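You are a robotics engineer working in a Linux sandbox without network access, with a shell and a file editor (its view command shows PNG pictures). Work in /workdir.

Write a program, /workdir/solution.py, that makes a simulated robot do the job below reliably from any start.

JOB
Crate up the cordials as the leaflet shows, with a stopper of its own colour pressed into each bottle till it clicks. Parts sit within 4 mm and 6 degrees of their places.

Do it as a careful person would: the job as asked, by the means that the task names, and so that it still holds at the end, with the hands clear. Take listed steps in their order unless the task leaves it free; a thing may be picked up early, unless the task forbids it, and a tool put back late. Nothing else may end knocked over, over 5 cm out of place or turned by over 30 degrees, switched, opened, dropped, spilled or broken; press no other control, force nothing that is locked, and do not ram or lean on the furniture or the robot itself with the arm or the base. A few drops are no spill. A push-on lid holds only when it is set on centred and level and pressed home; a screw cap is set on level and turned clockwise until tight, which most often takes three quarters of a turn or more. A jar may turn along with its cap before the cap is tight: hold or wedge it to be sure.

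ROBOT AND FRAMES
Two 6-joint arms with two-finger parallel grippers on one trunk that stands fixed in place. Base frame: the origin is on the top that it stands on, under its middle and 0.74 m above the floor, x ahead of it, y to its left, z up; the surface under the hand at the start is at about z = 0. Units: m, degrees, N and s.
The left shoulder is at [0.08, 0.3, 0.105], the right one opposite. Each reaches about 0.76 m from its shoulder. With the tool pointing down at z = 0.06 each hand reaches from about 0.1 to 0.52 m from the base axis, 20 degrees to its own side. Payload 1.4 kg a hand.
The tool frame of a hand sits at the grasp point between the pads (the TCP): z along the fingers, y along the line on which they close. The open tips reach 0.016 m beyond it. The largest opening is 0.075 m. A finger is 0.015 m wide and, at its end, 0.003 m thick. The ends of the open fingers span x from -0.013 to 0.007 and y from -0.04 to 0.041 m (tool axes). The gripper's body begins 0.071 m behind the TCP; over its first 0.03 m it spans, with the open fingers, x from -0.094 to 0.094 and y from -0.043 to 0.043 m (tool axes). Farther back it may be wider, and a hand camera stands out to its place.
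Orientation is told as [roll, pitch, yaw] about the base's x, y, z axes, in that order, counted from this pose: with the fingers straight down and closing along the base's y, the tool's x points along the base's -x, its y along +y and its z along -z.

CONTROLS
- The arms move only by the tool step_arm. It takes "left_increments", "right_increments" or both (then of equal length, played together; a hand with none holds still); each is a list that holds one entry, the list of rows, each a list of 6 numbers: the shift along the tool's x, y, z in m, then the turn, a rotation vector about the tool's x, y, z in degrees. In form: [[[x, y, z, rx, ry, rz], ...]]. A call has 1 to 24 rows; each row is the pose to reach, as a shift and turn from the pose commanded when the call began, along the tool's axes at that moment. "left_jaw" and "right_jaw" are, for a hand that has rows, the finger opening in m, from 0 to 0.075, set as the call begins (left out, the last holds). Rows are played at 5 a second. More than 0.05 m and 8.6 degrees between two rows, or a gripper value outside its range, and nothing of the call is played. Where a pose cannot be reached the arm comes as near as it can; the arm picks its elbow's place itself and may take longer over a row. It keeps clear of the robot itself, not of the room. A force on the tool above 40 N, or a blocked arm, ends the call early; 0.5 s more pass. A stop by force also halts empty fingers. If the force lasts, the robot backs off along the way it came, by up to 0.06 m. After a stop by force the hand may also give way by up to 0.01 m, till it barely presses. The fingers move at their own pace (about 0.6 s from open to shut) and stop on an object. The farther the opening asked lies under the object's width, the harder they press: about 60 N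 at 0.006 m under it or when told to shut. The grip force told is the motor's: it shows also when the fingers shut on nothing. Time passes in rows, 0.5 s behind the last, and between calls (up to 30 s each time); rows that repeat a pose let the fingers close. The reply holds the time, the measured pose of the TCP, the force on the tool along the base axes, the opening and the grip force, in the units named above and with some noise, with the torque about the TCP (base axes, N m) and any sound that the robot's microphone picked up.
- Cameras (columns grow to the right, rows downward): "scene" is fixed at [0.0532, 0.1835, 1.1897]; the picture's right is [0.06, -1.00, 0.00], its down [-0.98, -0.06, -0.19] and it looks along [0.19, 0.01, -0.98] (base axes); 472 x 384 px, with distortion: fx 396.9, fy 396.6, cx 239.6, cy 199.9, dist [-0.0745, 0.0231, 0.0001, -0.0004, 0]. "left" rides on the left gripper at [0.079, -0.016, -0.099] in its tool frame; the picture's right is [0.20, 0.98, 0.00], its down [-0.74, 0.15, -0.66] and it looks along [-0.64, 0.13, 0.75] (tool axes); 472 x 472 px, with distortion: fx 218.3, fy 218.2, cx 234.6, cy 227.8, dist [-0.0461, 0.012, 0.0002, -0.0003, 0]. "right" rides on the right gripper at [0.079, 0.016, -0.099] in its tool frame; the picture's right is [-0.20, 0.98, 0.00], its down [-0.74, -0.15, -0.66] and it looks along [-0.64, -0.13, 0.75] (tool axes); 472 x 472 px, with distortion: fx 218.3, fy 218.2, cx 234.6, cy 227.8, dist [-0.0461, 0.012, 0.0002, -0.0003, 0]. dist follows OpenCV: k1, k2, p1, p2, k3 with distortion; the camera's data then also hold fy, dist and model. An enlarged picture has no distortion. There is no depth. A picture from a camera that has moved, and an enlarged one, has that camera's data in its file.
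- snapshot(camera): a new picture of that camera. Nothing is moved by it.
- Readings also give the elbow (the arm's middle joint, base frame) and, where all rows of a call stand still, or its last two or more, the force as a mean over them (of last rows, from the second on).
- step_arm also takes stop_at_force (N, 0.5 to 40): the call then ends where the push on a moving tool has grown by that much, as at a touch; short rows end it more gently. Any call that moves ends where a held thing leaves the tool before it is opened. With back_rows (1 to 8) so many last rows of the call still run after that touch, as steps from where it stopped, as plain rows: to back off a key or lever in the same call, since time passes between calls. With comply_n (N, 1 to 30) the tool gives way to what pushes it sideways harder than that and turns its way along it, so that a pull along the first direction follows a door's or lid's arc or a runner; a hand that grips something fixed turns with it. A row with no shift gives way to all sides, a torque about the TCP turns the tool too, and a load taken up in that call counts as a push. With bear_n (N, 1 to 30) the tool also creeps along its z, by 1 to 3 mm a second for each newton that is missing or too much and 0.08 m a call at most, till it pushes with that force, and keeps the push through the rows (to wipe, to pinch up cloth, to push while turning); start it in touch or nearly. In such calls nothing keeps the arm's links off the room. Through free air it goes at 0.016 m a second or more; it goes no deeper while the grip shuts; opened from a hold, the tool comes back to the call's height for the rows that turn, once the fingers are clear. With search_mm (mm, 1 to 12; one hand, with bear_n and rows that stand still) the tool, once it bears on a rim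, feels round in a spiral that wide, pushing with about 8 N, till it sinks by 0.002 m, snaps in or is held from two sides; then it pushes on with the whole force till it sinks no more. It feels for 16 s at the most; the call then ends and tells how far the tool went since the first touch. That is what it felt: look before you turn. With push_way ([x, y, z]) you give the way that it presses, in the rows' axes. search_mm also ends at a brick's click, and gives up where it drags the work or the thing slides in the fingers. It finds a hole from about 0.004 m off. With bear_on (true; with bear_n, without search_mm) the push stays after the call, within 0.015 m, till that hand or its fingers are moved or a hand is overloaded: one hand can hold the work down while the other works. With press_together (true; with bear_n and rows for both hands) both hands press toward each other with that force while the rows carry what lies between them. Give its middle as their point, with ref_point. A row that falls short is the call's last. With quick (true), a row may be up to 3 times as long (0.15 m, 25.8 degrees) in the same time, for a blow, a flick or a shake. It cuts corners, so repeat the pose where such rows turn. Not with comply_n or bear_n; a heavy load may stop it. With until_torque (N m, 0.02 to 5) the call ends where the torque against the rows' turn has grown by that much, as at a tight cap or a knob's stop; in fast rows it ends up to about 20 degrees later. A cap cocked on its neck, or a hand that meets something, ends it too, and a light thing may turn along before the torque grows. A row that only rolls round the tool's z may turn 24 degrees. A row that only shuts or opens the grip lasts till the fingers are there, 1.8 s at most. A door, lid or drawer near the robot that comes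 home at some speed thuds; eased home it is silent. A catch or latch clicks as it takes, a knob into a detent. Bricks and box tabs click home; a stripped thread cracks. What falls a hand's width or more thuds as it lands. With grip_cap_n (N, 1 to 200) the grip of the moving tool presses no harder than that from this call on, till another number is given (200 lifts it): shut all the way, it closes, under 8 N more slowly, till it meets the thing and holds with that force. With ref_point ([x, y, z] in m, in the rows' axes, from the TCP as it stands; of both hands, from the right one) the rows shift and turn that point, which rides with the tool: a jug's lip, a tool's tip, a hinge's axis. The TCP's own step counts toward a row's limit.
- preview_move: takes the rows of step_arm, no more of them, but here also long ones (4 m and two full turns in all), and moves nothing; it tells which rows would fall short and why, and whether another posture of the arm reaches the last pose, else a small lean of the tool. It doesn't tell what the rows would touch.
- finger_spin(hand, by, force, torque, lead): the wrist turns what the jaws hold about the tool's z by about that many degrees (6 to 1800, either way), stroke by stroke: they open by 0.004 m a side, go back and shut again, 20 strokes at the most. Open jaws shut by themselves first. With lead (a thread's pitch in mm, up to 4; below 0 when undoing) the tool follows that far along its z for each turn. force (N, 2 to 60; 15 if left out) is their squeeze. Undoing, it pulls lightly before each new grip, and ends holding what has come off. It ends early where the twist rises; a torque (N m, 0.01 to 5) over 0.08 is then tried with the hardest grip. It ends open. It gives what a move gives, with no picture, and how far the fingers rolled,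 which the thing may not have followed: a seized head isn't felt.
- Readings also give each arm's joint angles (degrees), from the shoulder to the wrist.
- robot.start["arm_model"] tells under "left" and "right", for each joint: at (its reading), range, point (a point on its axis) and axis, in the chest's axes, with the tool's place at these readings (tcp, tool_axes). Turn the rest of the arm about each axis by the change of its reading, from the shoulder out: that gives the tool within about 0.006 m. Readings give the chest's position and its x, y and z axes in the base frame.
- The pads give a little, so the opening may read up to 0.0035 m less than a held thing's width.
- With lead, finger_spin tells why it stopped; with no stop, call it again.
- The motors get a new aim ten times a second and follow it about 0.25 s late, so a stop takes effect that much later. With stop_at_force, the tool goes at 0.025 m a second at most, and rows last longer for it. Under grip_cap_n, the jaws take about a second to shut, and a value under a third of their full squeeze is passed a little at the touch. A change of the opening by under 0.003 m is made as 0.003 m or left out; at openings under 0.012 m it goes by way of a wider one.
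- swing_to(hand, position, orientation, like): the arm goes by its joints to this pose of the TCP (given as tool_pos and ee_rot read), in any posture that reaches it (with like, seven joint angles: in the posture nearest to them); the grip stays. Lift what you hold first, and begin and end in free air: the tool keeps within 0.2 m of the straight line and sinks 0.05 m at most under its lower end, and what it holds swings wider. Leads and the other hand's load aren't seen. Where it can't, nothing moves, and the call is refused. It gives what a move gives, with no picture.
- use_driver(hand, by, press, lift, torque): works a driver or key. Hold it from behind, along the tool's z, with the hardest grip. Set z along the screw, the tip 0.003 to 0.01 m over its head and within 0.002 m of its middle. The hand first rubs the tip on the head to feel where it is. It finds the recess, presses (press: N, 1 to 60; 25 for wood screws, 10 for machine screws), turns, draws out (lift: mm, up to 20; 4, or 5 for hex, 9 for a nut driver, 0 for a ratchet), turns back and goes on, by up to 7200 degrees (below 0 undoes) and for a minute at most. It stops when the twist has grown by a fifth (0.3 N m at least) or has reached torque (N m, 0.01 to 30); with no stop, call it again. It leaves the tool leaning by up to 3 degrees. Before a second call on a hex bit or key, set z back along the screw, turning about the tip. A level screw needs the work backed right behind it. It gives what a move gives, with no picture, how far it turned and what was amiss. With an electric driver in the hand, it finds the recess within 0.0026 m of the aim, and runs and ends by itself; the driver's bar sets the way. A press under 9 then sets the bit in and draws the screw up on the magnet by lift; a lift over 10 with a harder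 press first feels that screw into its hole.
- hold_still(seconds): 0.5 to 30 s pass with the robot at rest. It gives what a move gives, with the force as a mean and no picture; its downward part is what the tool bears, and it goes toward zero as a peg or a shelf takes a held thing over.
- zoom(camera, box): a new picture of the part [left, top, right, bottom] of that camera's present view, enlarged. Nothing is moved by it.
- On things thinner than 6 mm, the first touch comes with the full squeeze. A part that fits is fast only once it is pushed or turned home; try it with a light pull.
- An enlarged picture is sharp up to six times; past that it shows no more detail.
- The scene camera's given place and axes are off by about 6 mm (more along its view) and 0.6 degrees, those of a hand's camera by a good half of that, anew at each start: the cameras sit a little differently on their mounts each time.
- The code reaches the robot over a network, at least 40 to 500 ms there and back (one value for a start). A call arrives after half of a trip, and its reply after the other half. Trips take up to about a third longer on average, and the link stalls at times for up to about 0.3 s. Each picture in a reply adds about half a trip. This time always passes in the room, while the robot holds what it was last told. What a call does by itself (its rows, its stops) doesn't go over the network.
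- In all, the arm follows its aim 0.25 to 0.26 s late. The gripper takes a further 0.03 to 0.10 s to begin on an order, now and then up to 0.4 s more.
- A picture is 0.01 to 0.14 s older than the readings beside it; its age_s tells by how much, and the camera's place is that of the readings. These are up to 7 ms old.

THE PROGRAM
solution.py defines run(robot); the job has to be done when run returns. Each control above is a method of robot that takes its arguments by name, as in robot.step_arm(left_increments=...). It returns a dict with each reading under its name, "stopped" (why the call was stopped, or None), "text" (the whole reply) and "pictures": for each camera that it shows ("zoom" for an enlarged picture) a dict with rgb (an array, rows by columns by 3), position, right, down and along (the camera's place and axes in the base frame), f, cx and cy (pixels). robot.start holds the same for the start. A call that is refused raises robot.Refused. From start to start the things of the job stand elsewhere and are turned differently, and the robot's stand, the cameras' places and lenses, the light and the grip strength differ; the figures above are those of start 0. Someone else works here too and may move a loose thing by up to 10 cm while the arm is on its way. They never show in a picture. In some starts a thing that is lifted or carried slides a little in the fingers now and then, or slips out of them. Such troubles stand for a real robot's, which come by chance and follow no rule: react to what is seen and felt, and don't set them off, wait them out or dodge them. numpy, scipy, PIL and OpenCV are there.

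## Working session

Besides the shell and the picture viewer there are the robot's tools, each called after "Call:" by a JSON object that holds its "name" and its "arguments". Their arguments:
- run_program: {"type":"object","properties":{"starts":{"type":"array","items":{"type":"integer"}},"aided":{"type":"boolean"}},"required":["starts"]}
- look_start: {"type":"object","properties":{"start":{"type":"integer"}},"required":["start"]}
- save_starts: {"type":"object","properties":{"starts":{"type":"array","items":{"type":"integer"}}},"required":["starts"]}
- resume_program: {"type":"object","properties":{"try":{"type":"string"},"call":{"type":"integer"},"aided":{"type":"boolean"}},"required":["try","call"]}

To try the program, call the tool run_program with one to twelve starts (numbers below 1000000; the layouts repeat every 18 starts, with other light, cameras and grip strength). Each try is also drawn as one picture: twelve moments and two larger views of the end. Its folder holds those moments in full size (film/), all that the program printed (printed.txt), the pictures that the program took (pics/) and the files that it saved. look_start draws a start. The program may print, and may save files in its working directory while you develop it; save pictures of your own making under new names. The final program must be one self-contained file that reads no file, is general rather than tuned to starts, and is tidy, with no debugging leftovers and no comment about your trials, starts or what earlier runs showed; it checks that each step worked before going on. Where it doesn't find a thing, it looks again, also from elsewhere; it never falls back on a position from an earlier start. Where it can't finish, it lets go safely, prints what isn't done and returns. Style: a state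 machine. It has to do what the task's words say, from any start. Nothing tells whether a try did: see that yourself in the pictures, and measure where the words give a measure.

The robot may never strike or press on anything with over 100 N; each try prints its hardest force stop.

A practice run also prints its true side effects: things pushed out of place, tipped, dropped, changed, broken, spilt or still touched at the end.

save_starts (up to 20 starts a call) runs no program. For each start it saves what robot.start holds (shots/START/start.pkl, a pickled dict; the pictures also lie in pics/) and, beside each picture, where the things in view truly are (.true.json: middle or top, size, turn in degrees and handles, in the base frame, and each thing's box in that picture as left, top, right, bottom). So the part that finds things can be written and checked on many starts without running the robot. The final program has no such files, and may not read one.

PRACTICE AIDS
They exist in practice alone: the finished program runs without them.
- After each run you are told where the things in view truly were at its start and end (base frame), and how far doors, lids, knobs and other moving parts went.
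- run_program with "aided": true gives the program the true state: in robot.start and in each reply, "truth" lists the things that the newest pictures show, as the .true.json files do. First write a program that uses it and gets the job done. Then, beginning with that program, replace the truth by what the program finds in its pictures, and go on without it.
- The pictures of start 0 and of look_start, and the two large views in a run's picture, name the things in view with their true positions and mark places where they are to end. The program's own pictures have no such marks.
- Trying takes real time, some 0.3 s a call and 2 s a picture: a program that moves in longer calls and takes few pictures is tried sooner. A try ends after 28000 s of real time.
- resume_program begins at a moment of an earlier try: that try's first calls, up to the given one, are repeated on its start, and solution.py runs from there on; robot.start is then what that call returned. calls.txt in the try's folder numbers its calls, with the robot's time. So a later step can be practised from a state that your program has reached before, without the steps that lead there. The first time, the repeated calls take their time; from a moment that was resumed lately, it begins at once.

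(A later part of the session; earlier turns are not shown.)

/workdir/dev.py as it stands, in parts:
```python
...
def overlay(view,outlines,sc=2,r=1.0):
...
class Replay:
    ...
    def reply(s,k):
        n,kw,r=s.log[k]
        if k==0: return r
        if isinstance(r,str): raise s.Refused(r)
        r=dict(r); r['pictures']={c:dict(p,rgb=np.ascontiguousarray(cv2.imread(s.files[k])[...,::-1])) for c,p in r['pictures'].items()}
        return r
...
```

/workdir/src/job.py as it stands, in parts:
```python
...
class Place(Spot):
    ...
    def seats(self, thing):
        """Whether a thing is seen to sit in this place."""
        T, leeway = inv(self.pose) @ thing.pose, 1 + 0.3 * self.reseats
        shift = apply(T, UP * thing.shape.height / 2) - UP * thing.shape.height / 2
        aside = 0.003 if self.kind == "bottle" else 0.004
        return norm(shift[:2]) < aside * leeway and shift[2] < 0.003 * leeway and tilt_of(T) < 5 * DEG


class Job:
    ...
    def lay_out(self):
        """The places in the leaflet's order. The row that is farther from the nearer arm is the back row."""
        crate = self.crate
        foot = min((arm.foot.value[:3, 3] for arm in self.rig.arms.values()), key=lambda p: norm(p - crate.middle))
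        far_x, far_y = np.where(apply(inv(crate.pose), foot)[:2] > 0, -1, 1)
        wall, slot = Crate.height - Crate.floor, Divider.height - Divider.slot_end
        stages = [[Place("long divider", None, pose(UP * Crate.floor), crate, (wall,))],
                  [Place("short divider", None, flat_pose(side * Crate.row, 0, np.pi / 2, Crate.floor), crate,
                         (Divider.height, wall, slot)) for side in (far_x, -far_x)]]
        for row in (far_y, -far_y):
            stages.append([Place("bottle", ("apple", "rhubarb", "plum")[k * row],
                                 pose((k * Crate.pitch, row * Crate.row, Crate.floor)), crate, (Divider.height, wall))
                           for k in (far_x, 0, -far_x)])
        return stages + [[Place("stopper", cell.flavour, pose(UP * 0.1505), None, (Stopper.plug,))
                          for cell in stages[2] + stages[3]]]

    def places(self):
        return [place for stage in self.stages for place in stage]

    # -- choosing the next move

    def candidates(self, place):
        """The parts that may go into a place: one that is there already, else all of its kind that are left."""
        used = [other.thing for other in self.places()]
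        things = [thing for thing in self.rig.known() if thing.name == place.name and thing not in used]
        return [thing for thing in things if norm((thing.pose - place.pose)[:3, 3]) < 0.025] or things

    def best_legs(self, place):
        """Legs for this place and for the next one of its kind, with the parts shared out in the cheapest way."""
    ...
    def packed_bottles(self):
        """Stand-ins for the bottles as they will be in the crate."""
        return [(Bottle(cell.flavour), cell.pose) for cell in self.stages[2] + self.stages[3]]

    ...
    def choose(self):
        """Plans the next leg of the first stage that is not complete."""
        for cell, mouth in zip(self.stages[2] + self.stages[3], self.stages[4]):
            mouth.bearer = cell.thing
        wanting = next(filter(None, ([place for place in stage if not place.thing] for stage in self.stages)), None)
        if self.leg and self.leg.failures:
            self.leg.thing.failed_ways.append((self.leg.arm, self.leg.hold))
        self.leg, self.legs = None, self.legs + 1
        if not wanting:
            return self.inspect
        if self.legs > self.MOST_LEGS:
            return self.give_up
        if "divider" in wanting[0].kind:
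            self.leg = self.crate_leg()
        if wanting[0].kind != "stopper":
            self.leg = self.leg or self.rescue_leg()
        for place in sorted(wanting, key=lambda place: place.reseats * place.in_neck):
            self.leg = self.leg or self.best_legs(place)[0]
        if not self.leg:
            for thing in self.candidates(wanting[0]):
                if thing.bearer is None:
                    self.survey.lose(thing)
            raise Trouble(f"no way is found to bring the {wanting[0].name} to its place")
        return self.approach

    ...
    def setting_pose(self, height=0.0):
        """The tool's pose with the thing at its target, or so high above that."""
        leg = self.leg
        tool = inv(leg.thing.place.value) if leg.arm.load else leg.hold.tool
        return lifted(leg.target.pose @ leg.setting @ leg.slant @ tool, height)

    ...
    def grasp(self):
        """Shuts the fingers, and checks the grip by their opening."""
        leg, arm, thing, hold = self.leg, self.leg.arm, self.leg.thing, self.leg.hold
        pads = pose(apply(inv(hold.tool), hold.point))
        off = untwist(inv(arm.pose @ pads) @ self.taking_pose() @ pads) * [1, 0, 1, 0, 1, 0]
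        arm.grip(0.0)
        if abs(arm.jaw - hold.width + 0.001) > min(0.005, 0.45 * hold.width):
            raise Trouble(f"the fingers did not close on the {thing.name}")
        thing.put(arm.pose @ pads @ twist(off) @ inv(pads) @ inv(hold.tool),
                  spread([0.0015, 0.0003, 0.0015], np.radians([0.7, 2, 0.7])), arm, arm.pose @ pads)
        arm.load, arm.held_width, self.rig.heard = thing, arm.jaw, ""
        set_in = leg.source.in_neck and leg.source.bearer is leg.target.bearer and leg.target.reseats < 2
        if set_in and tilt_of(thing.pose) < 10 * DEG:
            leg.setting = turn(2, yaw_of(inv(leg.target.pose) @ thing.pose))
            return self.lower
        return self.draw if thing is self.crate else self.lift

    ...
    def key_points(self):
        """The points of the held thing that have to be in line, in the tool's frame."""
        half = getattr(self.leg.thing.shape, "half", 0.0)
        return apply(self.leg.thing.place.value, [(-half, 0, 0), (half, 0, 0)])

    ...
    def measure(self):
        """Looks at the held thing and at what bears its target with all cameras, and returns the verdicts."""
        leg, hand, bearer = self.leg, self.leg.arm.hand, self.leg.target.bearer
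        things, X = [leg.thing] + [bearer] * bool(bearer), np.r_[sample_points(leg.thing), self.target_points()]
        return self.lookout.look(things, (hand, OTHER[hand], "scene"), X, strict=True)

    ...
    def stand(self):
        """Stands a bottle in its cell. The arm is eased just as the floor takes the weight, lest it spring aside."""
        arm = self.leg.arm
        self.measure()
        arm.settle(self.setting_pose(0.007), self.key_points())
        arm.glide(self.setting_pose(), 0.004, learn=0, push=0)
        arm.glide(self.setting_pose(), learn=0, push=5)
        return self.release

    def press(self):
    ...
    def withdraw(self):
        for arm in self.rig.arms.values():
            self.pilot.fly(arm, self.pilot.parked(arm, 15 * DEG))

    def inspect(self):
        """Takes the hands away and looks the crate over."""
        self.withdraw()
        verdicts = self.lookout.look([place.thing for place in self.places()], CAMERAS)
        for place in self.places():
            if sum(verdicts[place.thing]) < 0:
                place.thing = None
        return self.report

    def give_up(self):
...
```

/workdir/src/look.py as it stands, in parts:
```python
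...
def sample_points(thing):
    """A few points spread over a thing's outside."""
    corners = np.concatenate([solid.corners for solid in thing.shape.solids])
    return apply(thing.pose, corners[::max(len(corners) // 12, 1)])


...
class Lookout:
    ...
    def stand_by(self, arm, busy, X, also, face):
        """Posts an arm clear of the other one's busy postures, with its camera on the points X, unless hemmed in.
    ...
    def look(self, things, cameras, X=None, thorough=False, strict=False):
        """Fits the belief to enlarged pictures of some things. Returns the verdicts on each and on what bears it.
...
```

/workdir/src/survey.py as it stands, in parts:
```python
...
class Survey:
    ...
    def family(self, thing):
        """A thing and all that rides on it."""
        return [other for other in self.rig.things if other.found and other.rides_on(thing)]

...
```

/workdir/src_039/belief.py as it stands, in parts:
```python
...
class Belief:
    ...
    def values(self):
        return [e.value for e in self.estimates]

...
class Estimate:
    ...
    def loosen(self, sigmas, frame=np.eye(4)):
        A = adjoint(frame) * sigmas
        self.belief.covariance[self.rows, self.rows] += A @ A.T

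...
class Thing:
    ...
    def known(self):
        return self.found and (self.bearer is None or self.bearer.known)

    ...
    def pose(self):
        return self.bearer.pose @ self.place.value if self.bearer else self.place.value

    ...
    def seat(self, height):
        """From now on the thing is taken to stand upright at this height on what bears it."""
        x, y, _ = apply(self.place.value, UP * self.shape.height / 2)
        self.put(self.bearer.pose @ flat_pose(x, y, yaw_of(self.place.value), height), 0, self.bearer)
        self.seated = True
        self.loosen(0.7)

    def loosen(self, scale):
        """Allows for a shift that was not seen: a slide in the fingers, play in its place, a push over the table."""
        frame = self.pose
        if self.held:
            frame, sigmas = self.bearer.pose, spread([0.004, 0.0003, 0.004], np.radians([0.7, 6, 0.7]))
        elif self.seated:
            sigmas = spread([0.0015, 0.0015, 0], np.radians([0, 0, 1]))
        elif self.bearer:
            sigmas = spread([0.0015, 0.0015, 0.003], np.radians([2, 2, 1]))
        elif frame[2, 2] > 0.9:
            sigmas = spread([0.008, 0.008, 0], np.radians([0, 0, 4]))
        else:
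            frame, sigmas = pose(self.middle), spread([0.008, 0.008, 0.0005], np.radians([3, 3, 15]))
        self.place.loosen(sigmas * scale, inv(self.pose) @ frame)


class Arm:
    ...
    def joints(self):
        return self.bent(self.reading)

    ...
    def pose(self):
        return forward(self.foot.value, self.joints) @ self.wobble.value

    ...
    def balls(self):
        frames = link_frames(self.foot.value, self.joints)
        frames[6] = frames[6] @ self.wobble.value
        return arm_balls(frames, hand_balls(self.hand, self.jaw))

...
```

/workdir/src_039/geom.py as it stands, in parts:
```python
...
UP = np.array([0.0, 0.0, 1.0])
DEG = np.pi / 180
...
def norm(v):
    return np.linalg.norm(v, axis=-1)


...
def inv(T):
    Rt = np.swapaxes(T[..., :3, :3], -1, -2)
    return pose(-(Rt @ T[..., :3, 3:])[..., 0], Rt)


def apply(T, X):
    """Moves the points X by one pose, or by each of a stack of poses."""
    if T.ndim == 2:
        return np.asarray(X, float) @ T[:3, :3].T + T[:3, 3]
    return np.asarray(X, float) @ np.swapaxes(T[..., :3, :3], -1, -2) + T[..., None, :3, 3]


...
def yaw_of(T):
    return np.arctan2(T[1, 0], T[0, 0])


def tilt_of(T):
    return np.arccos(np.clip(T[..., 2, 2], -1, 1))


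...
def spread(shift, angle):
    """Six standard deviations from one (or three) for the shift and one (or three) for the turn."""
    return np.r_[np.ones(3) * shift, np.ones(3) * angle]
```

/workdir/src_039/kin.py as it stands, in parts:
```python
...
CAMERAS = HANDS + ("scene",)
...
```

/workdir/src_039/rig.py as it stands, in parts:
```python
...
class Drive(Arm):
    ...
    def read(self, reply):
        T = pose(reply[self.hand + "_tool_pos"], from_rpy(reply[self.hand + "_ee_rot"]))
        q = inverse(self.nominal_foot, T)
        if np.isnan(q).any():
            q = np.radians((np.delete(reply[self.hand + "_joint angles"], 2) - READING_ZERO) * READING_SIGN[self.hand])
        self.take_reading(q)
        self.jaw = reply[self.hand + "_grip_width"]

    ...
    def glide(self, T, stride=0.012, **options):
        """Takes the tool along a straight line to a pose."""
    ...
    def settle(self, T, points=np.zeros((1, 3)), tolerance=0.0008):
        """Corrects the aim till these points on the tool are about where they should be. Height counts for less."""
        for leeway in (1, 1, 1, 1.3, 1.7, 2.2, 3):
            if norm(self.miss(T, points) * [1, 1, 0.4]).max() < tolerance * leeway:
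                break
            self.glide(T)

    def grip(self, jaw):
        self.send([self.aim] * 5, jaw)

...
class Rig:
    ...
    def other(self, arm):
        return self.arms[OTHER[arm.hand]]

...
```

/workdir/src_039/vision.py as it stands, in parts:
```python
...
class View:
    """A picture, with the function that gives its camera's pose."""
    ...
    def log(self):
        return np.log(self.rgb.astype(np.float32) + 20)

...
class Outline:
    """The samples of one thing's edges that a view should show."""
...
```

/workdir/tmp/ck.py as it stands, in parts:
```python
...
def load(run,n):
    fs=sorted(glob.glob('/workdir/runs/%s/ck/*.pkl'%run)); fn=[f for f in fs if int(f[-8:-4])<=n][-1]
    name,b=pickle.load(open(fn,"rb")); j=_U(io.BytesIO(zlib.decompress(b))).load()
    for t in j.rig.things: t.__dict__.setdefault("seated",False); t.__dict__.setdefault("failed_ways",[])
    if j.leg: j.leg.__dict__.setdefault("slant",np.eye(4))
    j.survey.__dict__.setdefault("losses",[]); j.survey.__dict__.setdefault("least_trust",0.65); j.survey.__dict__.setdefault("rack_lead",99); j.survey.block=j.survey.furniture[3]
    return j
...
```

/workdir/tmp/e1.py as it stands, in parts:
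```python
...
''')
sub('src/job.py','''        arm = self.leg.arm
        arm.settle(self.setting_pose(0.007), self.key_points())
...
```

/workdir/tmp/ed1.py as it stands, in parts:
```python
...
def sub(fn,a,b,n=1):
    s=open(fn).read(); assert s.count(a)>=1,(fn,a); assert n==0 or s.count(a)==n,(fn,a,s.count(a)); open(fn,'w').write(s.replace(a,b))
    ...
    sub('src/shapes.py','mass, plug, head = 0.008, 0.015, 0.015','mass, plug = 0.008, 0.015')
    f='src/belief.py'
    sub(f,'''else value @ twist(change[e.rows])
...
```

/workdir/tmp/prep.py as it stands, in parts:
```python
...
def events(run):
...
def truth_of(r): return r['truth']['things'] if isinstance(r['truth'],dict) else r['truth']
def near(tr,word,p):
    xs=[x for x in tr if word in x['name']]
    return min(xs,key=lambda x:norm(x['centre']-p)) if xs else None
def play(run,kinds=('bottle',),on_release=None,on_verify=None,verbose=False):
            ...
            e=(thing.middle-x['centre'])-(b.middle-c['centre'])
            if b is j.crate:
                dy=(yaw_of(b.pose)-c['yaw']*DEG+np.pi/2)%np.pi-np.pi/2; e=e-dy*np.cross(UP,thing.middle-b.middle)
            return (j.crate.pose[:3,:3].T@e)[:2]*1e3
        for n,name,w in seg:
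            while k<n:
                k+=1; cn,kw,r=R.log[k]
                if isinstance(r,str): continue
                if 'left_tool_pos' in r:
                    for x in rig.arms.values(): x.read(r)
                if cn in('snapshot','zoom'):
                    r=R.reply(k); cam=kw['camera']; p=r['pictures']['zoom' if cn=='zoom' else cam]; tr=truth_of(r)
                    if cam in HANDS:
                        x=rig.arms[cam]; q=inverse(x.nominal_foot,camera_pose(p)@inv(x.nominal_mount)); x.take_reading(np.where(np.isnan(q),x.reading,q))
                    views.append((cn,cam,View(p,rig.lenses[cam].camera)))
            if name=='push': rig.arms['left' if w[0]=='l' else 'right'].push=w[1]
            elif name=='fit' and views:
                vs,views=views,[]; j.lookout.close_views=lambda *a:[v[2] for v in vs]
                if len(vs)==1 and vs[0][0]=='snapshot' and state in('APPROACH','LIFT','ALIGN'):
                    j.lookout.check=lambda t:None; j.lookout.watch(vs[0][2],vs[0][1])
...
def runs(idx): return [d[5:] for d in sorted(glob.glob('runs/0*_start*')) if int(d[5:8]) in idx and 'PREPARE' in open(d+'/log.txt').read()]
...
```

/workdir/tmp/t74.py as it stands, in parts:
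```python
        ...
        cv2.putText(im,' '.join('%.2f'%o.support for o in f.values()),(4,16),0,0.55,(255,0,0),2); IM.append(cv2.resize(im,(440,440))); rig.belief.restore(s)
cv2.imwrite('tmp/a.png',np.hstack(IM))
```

```bash
cd /workdir; cat > tmp/t109.py <<'E'
from prep import *
np.set_printoptions(precision=2,suppress=True,linewidth=190)
out={s:[] for s in ('before',0,0.7,1.2)}
for run in runs(eval(sys.argv[1])):
    ev=events(run); n=[e[0] for e in ev if e[1]=='INSPECT']
    if not n: continue
    n=n[0]; R=Replay(run)
    for sc in out:
        j=load(run,n); rig=j.rig; views=[]; cams=[]
        for k in range(n+1,len(R.log)):
            cn,kw,r=R.log[k]
            if 'left_tool_pos' in r:
                for x in rig.arms.values(): x.read(r)
            if cn in('snapshot','zoom'):
                r=R.reply(k); cam=kw['camera']; p=r['pictures']['zoom' if cn=='zoom' else cam]; tr=truth_of(r); views.append(View(p,rig.lenses[cam].camera)); cams.append(cam)
        j.lookout.close_views=lambda *a:views; things=[p.thing for p in j.places()]
        if sc!='before':
            for t in things: t.loosen(sc*(t.kind!='stopper'))
            j.lookout.look(things,None)
        c=near(tr,'crate',j.crate.middle); E=[]
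        for pl in j.stages[2]+j.stages[3]:
            b=pl.thing; x=near(tr,'bottle',b.middle); dy=(yaw_of(j.crate.pose)-c['yaw']*DEG+np.pi/2)%np.pi-np.pi/2
            e=(b.middle-x['centre'])-(j.crate.middle-c['centre'])-dy*np.cross(UP,b.middle-j.crate.middle)
            out[sc].append(np.r_[(j.crate.pose[:3,:3].T@e)[:2],(b.place.value-pl.local)[:2,3]]*1e3)
        if sc==0.7: A=np.array(out[sc][-6:]); print(run,cams,'max err %.1f'%norm(A[:,:2]).max(),'max believed %.1f'%norm(A[:,2:]).max(),'max true %.1f'%norm(A[:,2:]-A[:,:2]).max(),flush=True)
for sc,E in out.items():
    E=np.array(E); print(sc,len(E),'rms',np.sqrt((E[:,:2]**2).mean(0)),'pct',np.percentile(norm(E[:,:2]),[50,90,97,100]),'believed>3',(norm(E[:,2:])>3).sum())
E
time ./py tmp/t109.py "(38,39,41)"
```

```text
038_start207 ['scene'] max err 2.8 max believed 4.6 max true 3.5
038_start214 ['scene'] max err 1.7 max believed 4.0 max true 2.8
038_start215 ['right', 'scene'] max err 2.0 max believed 4.1 max true 3.8
038_start216 ['scene'] max err 1.8 max believed 2.0 max true 2.5
038_start217 ['scene'] max err 3.2 max believed 4.3 max true 3.3
038_start218 ['scene'] max err 1.2 max believed 2.4 max true 1.9
038_start219 ['scene'] max err 1.8 max believed 2.2 max true 2.0
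038_start220 ['scene'] max err 1.9 max believed 3.9 max true 4.0
038_start221 ['scene'] max err 2.1 max believed 3.0 max true 3.5
038_start222 ['scene'] max err 3.0 max believed 3.8 max true 1.6
038_start223 ['scene'] max err 3.8 max believed 3.8 max true 2.1
038_start225 ['scene'] max err 2.9 max believed 3.4 max true 1.6
039_start226 [] max err 119.8 max believed 2.9 max true 119.2
039_start230 ['scene'] max err 2.3 max believed 4.2 max true 2.4
039_start231 ['scene'] max err 1.8 max believed 2.2 max true 3.3
039_start232 ['scene'] max err 2.0 max believed 1.8 max true 2.3
039_start233 ['right', 'scene'] max err 1.9 max believed 2.3 max true 1.9
039_start235 ['scene'] max err 2.5 max believed 2.9 max true 3.1
039_start236 ['scene'] max err 1.6 max believed 3.0 max true 2.7
039_start237 ['scene'] max err 1.8 max believed 2.3 max true 3.0
039_start239 ['scene'] max err 3.6 max believed 4.6 max true 4.2
039_start242 ['scene'] max err 2.2 max believed 3.9 max true 2.2
039_start254 ['scene'] max err 1.3 max believed 2.1 max true 1.6
041_start240 ['scene'] max err 2.2 max believed 1.8 max true 2.2
041_start241 ['scene'] max err 1.9 max believed 4.7 max true 3.1
041_start243 ['scene'] max err 1.8 max believed 3.6 max true 2.5
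041_start244 ['scene'] max err 1.2 max believed 1.2 max true 1.5
041_start246 ['scene'] max err 1.1 max believed 2.0 max true 2.5
041_start248 ['scene'] max err 1.8 max believed 1.9 max true 1.7
041_start249 ['scene'] max err 3.9 max believed 3.2 max true 4.0
041_start250 ['scene'] max err 1.2 max believed 2.7 max true 1.6
041_start251 ['right', 'scene'] max err 3.6 max believed 4.6 max true 4.4
041_start252 ['scene'] max err 2.5 max believed 1.9 max true 2.8
041_start253 ['scene'] max err 1.3 max believed 3.2 max true 3.7
041_start255 ['scene'] max err 2.5 max believed 2.5 max true 1.7
before 210 rms [12.76  1.71] pct [  0.91   1.93   2.87 119.77] believed>3 14
0 210 rms [12.76  1.75] pct [  1.     1.95   3.28 119.77] believed>3 20
0.7 210 rms [12.78  1.79] pct [  1.13   2.47   3.61 119.77] believed>3 26
1.2 210 rms [12.79  1.82] pct [  1.13   2.82   4.11 119.77] believed>3 32
real	1m7.441s
user	1m7.045s
sys	0m0.376s
```

```bash
cd /workdir; cat > tmp/t110.py <<'E'
from prep import *
np.set_printoptions(precision=1,suppress=True,linewidth=190)
ims=[]
for run in sys.argv[1:]:
    ev=events(run); n=[e[0] for e in ev if e[1]=='INSPECT'][0]; R=Replay(run)
    j=load(run,n); rig=j.rig; views=[]
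    for k in range(n+1,len(R.log)):
        cn,kw,r=R.log[k]
        if 'left_tool_pos' in r:
            for x in rig.arms.values(): x.read(r)
        if cn in('snapshot','zoom'):
            r=R.reply(k); cam=kw['camera']; p=r['pictures']['zoom' if cn=='zoom' else cam]; tr=truth_of(r); views.append(View(p,rig.lenses[cam].camera))
    j.lookout.close_views=lambda *a:views; things=[p.thing for p in j.places()]
    for t in things: t.loosen(0.7*(t.kind!='stopper'))
    j.lookout.look(things,None)
    print(run,'crate',(j.crate.middle-near(tr,'crate',j.crate.middle)['centre'])*1e3,'yaw',yaw_of(j.crate.pose)/DEG,near(tr,'crate',j.crate.middle)['yaw'])
    for t in things[3:]: print('  ',t.name,t.middle*1e3,(t.middle-near(tr,t.kind,t.middle)['centre'])*1e3)
    v=views[-1]; ims.append(overlay(v,[o for o in (Outline(v,t,rig.known(),rig.balls()) for t in j.survey.family(j.crate)) if len(o.edge)],800/v.size[0],1.5))
row(ims,'tmp/a.png')
E
./py tmp/t110.py 038_start223 041_start249
```

```text
038_start223 crate [-0.4  0.3 -0.5] yaw -81.56482560842548 -82.0
   rhubarb bottle [441.8 176.6  90. ] [-0.2 -0.4 -1. ]
   apple bottle [435.3 233.2  90. ] [ 1.3 -2.8 -1. ]
   plum bottle [423.  292.1  90.1] [ 0.  -0.9 -0.9]
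   plum bottle [382.3 166.8  89.9] [ 0.3 -1.2 -1.1]
   apple bottle [375.4 224.4  89.6] [ 0.4 -2.6 -1.4]
   rhubarb bottle [368.9 286.2  90. ] [ 1.9  0.2 -1. ]
   rhubarb stopper [444.7 174.  172.5] [ 2.7 -3.  -1.5]
   apple stopper [436.5 232.5 172.5] [ 2.5 -3.5 -1.5]
   plum stopper [424.  291.5 172.6] [ 1.  -1.5 -1.4]
   plum stopper [384.2 165.6 172.4] [ 2.2 -2.4 -1.6]
   apple stopper [376.4 223.5 172.1] [ 1.4 -3.5 -1.9]
   rhubarb stopper [369.2 284.9 172.5] [ 2.2 -1.1 -1.5]
041_start249 crate [-1.4  0.3 -0.4] yaw -81.83591650837721 -82.0
   plum bottle [382.3   3.7  90.1] [ 2.3 -0.3 -0.9]
   apple bottle [387.4 -53.8  90.2] [-0.6 -1.8 -0.8]
   rhubarb bottle [ 395.2 -115.4   90.3] [-0.8 -0.4 -0.7]
   rhubarb bottle [322.3  -6.8  89.9] [-0.7 -0.8 -1.1]
   apple bottle [329.8 -63.9  90. ] [-0.2 -1.9 -1. ]
   plum bottle [ 339.  -121.7   90.1] [-1.   1.3 -0.9]
   plum stopper [382.5   4.3 172.6] [ 2.5  0.3 -1.4]
   apple stopper [388.1 -52.7 172.7] [ 0.1 -0.7 -1.3]
   rhubarb stopper [ 395.8 -117.5  172.8] [-0.2 -2.5 -1.2]
   rhubarb stopper [321.9  -7.6 172.4] [-1.1 -1.6 -1.6]
   apple stopper [330.1 -63.2 172.5] [ 0.1 -1.2 -1.5]
   plum stopper [ 339.  -122.5  172.6] [-1.   0.5 -1.4]
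```

View /workdir/tmp/a.png

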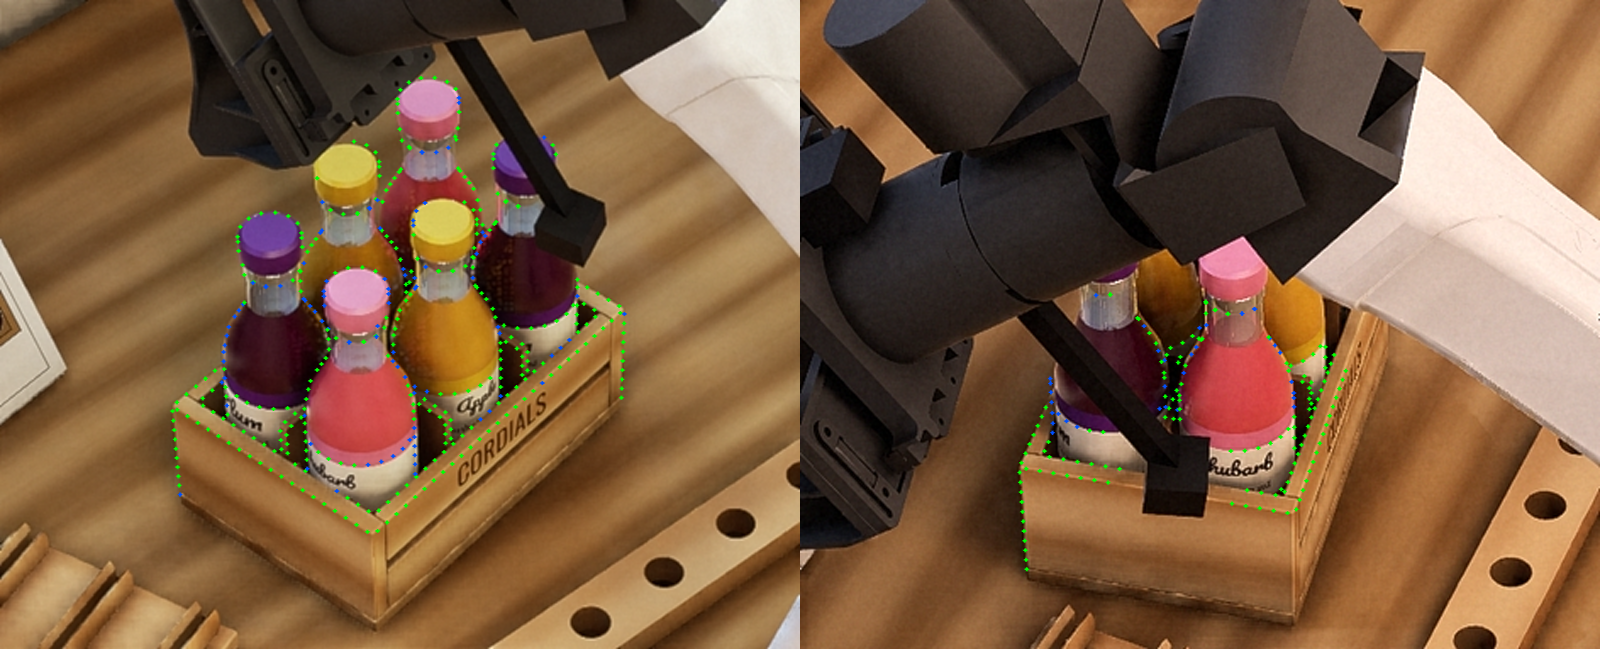

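```bash
cd /workdir; cp -r src src_041; cat > tmp/e2.py <<'E'
from ed1 import sub
sub('src/job.py','''        """Stands a bottle in its cell. The arm is eased just as the floor takes the weight, lest it spring aside."""
        arm = self.leg.arm
        self.measure()
        arm.settle(self.setting_pose(0.007), self.key_points())
        arm.glide(self.setting_pose(), 0.004, learn=0, push=0)
        arm.glide(self.setting_pose(), learn=0, push=5)
        return self.release
''','''        """Stands a bottle in the middle of its cell. It is let go just as it touches: a push would slide it aside."""
        arm = self.leg.arm
        arm.glide(self.setting_pose(0.01), 0.006, learn=0, push=0)
        self.measure()
        arm.settle(self.setting_pose(0.006), self.key_points())
        arm.glide(self.setting_pose(), 0.004, learn=0)
        arm.grip(self.leg.hold.opening)
        return self.release
''')
sub('src/job.py','''        set_in = leg.source.in_neck and leg.source.bearer is leg.target.bearer and leg.target.reseats < 2
        if set_in and tilt_of(thing.pose) < 10 * DEG:
''','''        set_in = leg.target.bearer and thing.flavour and norm((thing.pose - leg.target.pose)[:3, 3]) < 0.015
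        if set_in and leg.target.reseats < 2 + (thing.kind == "bottle") and tilt_of(thing.pose) < 10 * DEG:
''')
sub('src/job.py','''        T, leeway = inv(self.pose) @ thing.pose, 1 + 0.3 * self.reseats
''','''        T, leeway = inv(self.pose) @ thing.pose, max(0.7 + 0.3 * self.reseats, 1)
''')
sub('src/job.py','''        """Takes the hands away and looks the crate over."""
        self.withdraw()
        verdicts = self.lookout.look([place.thing for place in self.places()], CAMERAS)
        for place in self.places():
            if sum(verdicts[place.thing]) < 0:
                place.thing = None
        return self.report
''','''        """Looks the crate over from three sides. A bottle that has been pushed off its place is set right."""
        self.withdraw()
        X = np.r_[sample_points(self.crate), [mouth.thing.middle for mouth in self.stages[4]]]
        for arm in self.rig.arms.values():
            self.lookout.stand_by(arm, self.rig.other(arm).joints[None], X, X, np.zeros(3))
        verdicts = self.lookout.look([place.thing for place in self.places()], CAMERAS)
        for cell in self.cells():
            if not cell.seats(cell.thing):
                cell.thing, cell.reseats = None, cell.reseats + 1
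                return self.choose
        for place in self.places():
            if sum(verdicts[place.thing]) < 0:
                place.thing = None
        self.withdraw()
        return self.report
''')
sub('src/job.py','''    # -- choosing the next move
''','''    def cells(self):
        return self.stages[2] + self.stages[3]

    # -- choosing the next move
''')
sub('src/job.py','for cell in self.stages[2] + self.stages[3]]','for cell in self.cells()]')
sub('src/job.py','zip(self.stages[2] + self.stages[3], self.stages[4])','zip(self.cells(), self.stages[4])')
sub('src/job.py','pose(UP * 0.1505)','pose(UP * 0.151)')
sub('src/belief.py','''        """From now on the thing is taken to stand upright at this height on what bears it."""
        x, y, _ = apply(self.place.value, UP * self.shape.height / 2)
''','''        """From now on the thing is taken to stand upright at this height on what bears it. A stopper has no play."""
        x, y, _ = apply(self.place.value, UP * self.shape.height / 2) * (self.kind != "stopper")
''')
sub('src/belief.py','''        elif self.seated:
''','''        elif self.seated and self.kind == "stopper":
            sigmas = spread([0, 0, 0.0007], 0)
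        elif self.seated:
''')
E
./py tmp/e2.py; grep -n "def spread" -A4 src/geom.py; grep -n "in_neck" src/job.py | cut -c1-150
```

```text
138:def spread(shift, angle):
139-    """Six standard deviations from one (or three) for the shift and one (or three) for the turn."""
140-    return np.r_[np.ones(3) * shift, np.ones(3) * angle]
176:        for place in sorted(wanting, key=lambda place: place.reseats * place.in_neck):
239:        verdicts = self.lookout.look([thing], (arm.hand,), strict=not self.leg.source.in_neck)[thing]
300:        if planner.redirect(leg, [leg.source] * (not leg.source.in_neck) + planner.free_spots(24, halts)):
371:                return self.press if leg.target.in_neck and leg.finishes else self.release
422:            if not (self.rig.heard if target.in_neck else target.seats(thing)):
424:                raise Trouble(f"the {thing.name} " + ("did not click" if target.in_neck else "does not sit right"))
```

```bash
cd /workdir && ls && diff -r src src_041 | head -150
```

```text
build.py
dev.py
lg
log.txt
mont.py
pics
py
runs
shots
solution.py
src
src_019
src_021
src_022
src_025
src_027
src_029
src_030
src_036
src_038
src_039
src_041
start0
tmp
diff -r src/belief.py src_041/belief.py
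117,118c117,118
<         """From now on the thing is taken to stand upright at this height on what bears it. A stopper has no play."""
<         x, y, _ = apply(self.place.value, UP * self.shape.height / 2) * (self.kind != "stopper")
---
>         """From now on the thing is taken to stand upright at this height on what bears it."""
>         x, y, _ = apply(self.place.value, UP * self.shape.height / 2)
128,129d127
<         elif self.seated and self.kind == "stopper":
<             sigmas = spread([0, 0, 0.0007], 0)
diff -r src/job.py src_041/job.py
16c16
<         T, leeway = inv(self.pose) @ thing.pose, max(0.7 + 0.3 * self.reseats, 1)
---
>         T, leeway = inv(self.pose) @ thing.pose, 1 + 0.3 * self.reseats
87c87
<         return stages + [[Place("stopper", cell.flavour, pose(UP * 0.151), None, (Stopper.plug,))
---
>         return stages + [[Place("stopper", cell.flavour, pose(UP * 0.1505), None, (Stopper.plug,))
93,95d92
<     def cells(self):
<         return self.stages[2] + self.stages[3]
< 
115c112
<         return [(Bottle(cell.flavour), cell.pose) for cell in self.cells()]
---
>         return [(Bottle(cell.flavour), cell.pose) for cell in self.stages[2] + self.stages[3]]
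162c159
<         for cell, mouth in zip(self.cells(), self.stages[4]):
---
>         for cell, mouth in zip(self.stages[2] + self.stages[3], self.stages[4]):
258,259c255,256
<         set_in = leg.target.bearer and thing.flavour and norm((thing.pose - leg.target.pose)[:3, 3]) < 0.015
<         if set_in and leg.target.reseats < 2 + (thing.kind == "bottle") and tilt_of(thing.pose) < 10 * DEG:
---
>         set_in = leg.source.in_neck and leg.source.bearer is leg.target.bearer and leg.target.reseats < 2
>         if set_in and tilt_of(thing.pose) < 10 * DEG:
386c383
<         """Stands a bottle in the middle of its cell. It is let go just as it touches: a push would slide it aside."""
---
>         """Stands a bottle in its cell. The arm is eased just as the floor takes the weight, lest it spring aside."""
388d384
<         arm.glide(self.setting_pose(0.01), 0.006, learn=0, push=0)
390,392c386,388
<         arm.settle(self.setting_pose(0.006), self.key_points())
<         arm.glide(self.setting_pose(), 0.004, learn=0)
<         arm.grip(self.leg.hold.opening)
---
>         arm.settle(self.setting_pose(0.007), self.key_points())
>         arm.glide(self.setting_pose(), 0.004, learn=0, push=0)
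>         arm.glide(self.setting_pose(), learn=0, push=5)
467c463
<         """Looks the crate over from three sides. A bottle that has been pushed off its place is set right."""
---
>         """Takes the hands away and looks the crate over."""
469,471d464
<         X = np.r_[sample_points(self.crate), [mouth.thing.middle for mouth in self.stages[4]]]
<         for arm in self.rig.arms.values():
<             self.lookout.stand_by(arm, self.rig.other(arm).joints[None], X, X, np.zeros(3))
473,476d465
<         for cell in self.cells():
<             if not cell.seats(cell.thing):
<                 cell.thing, cell.reseats = None, cell.reseats + 1
<                 return self.choose
480d468
<         self.withdraw()
```

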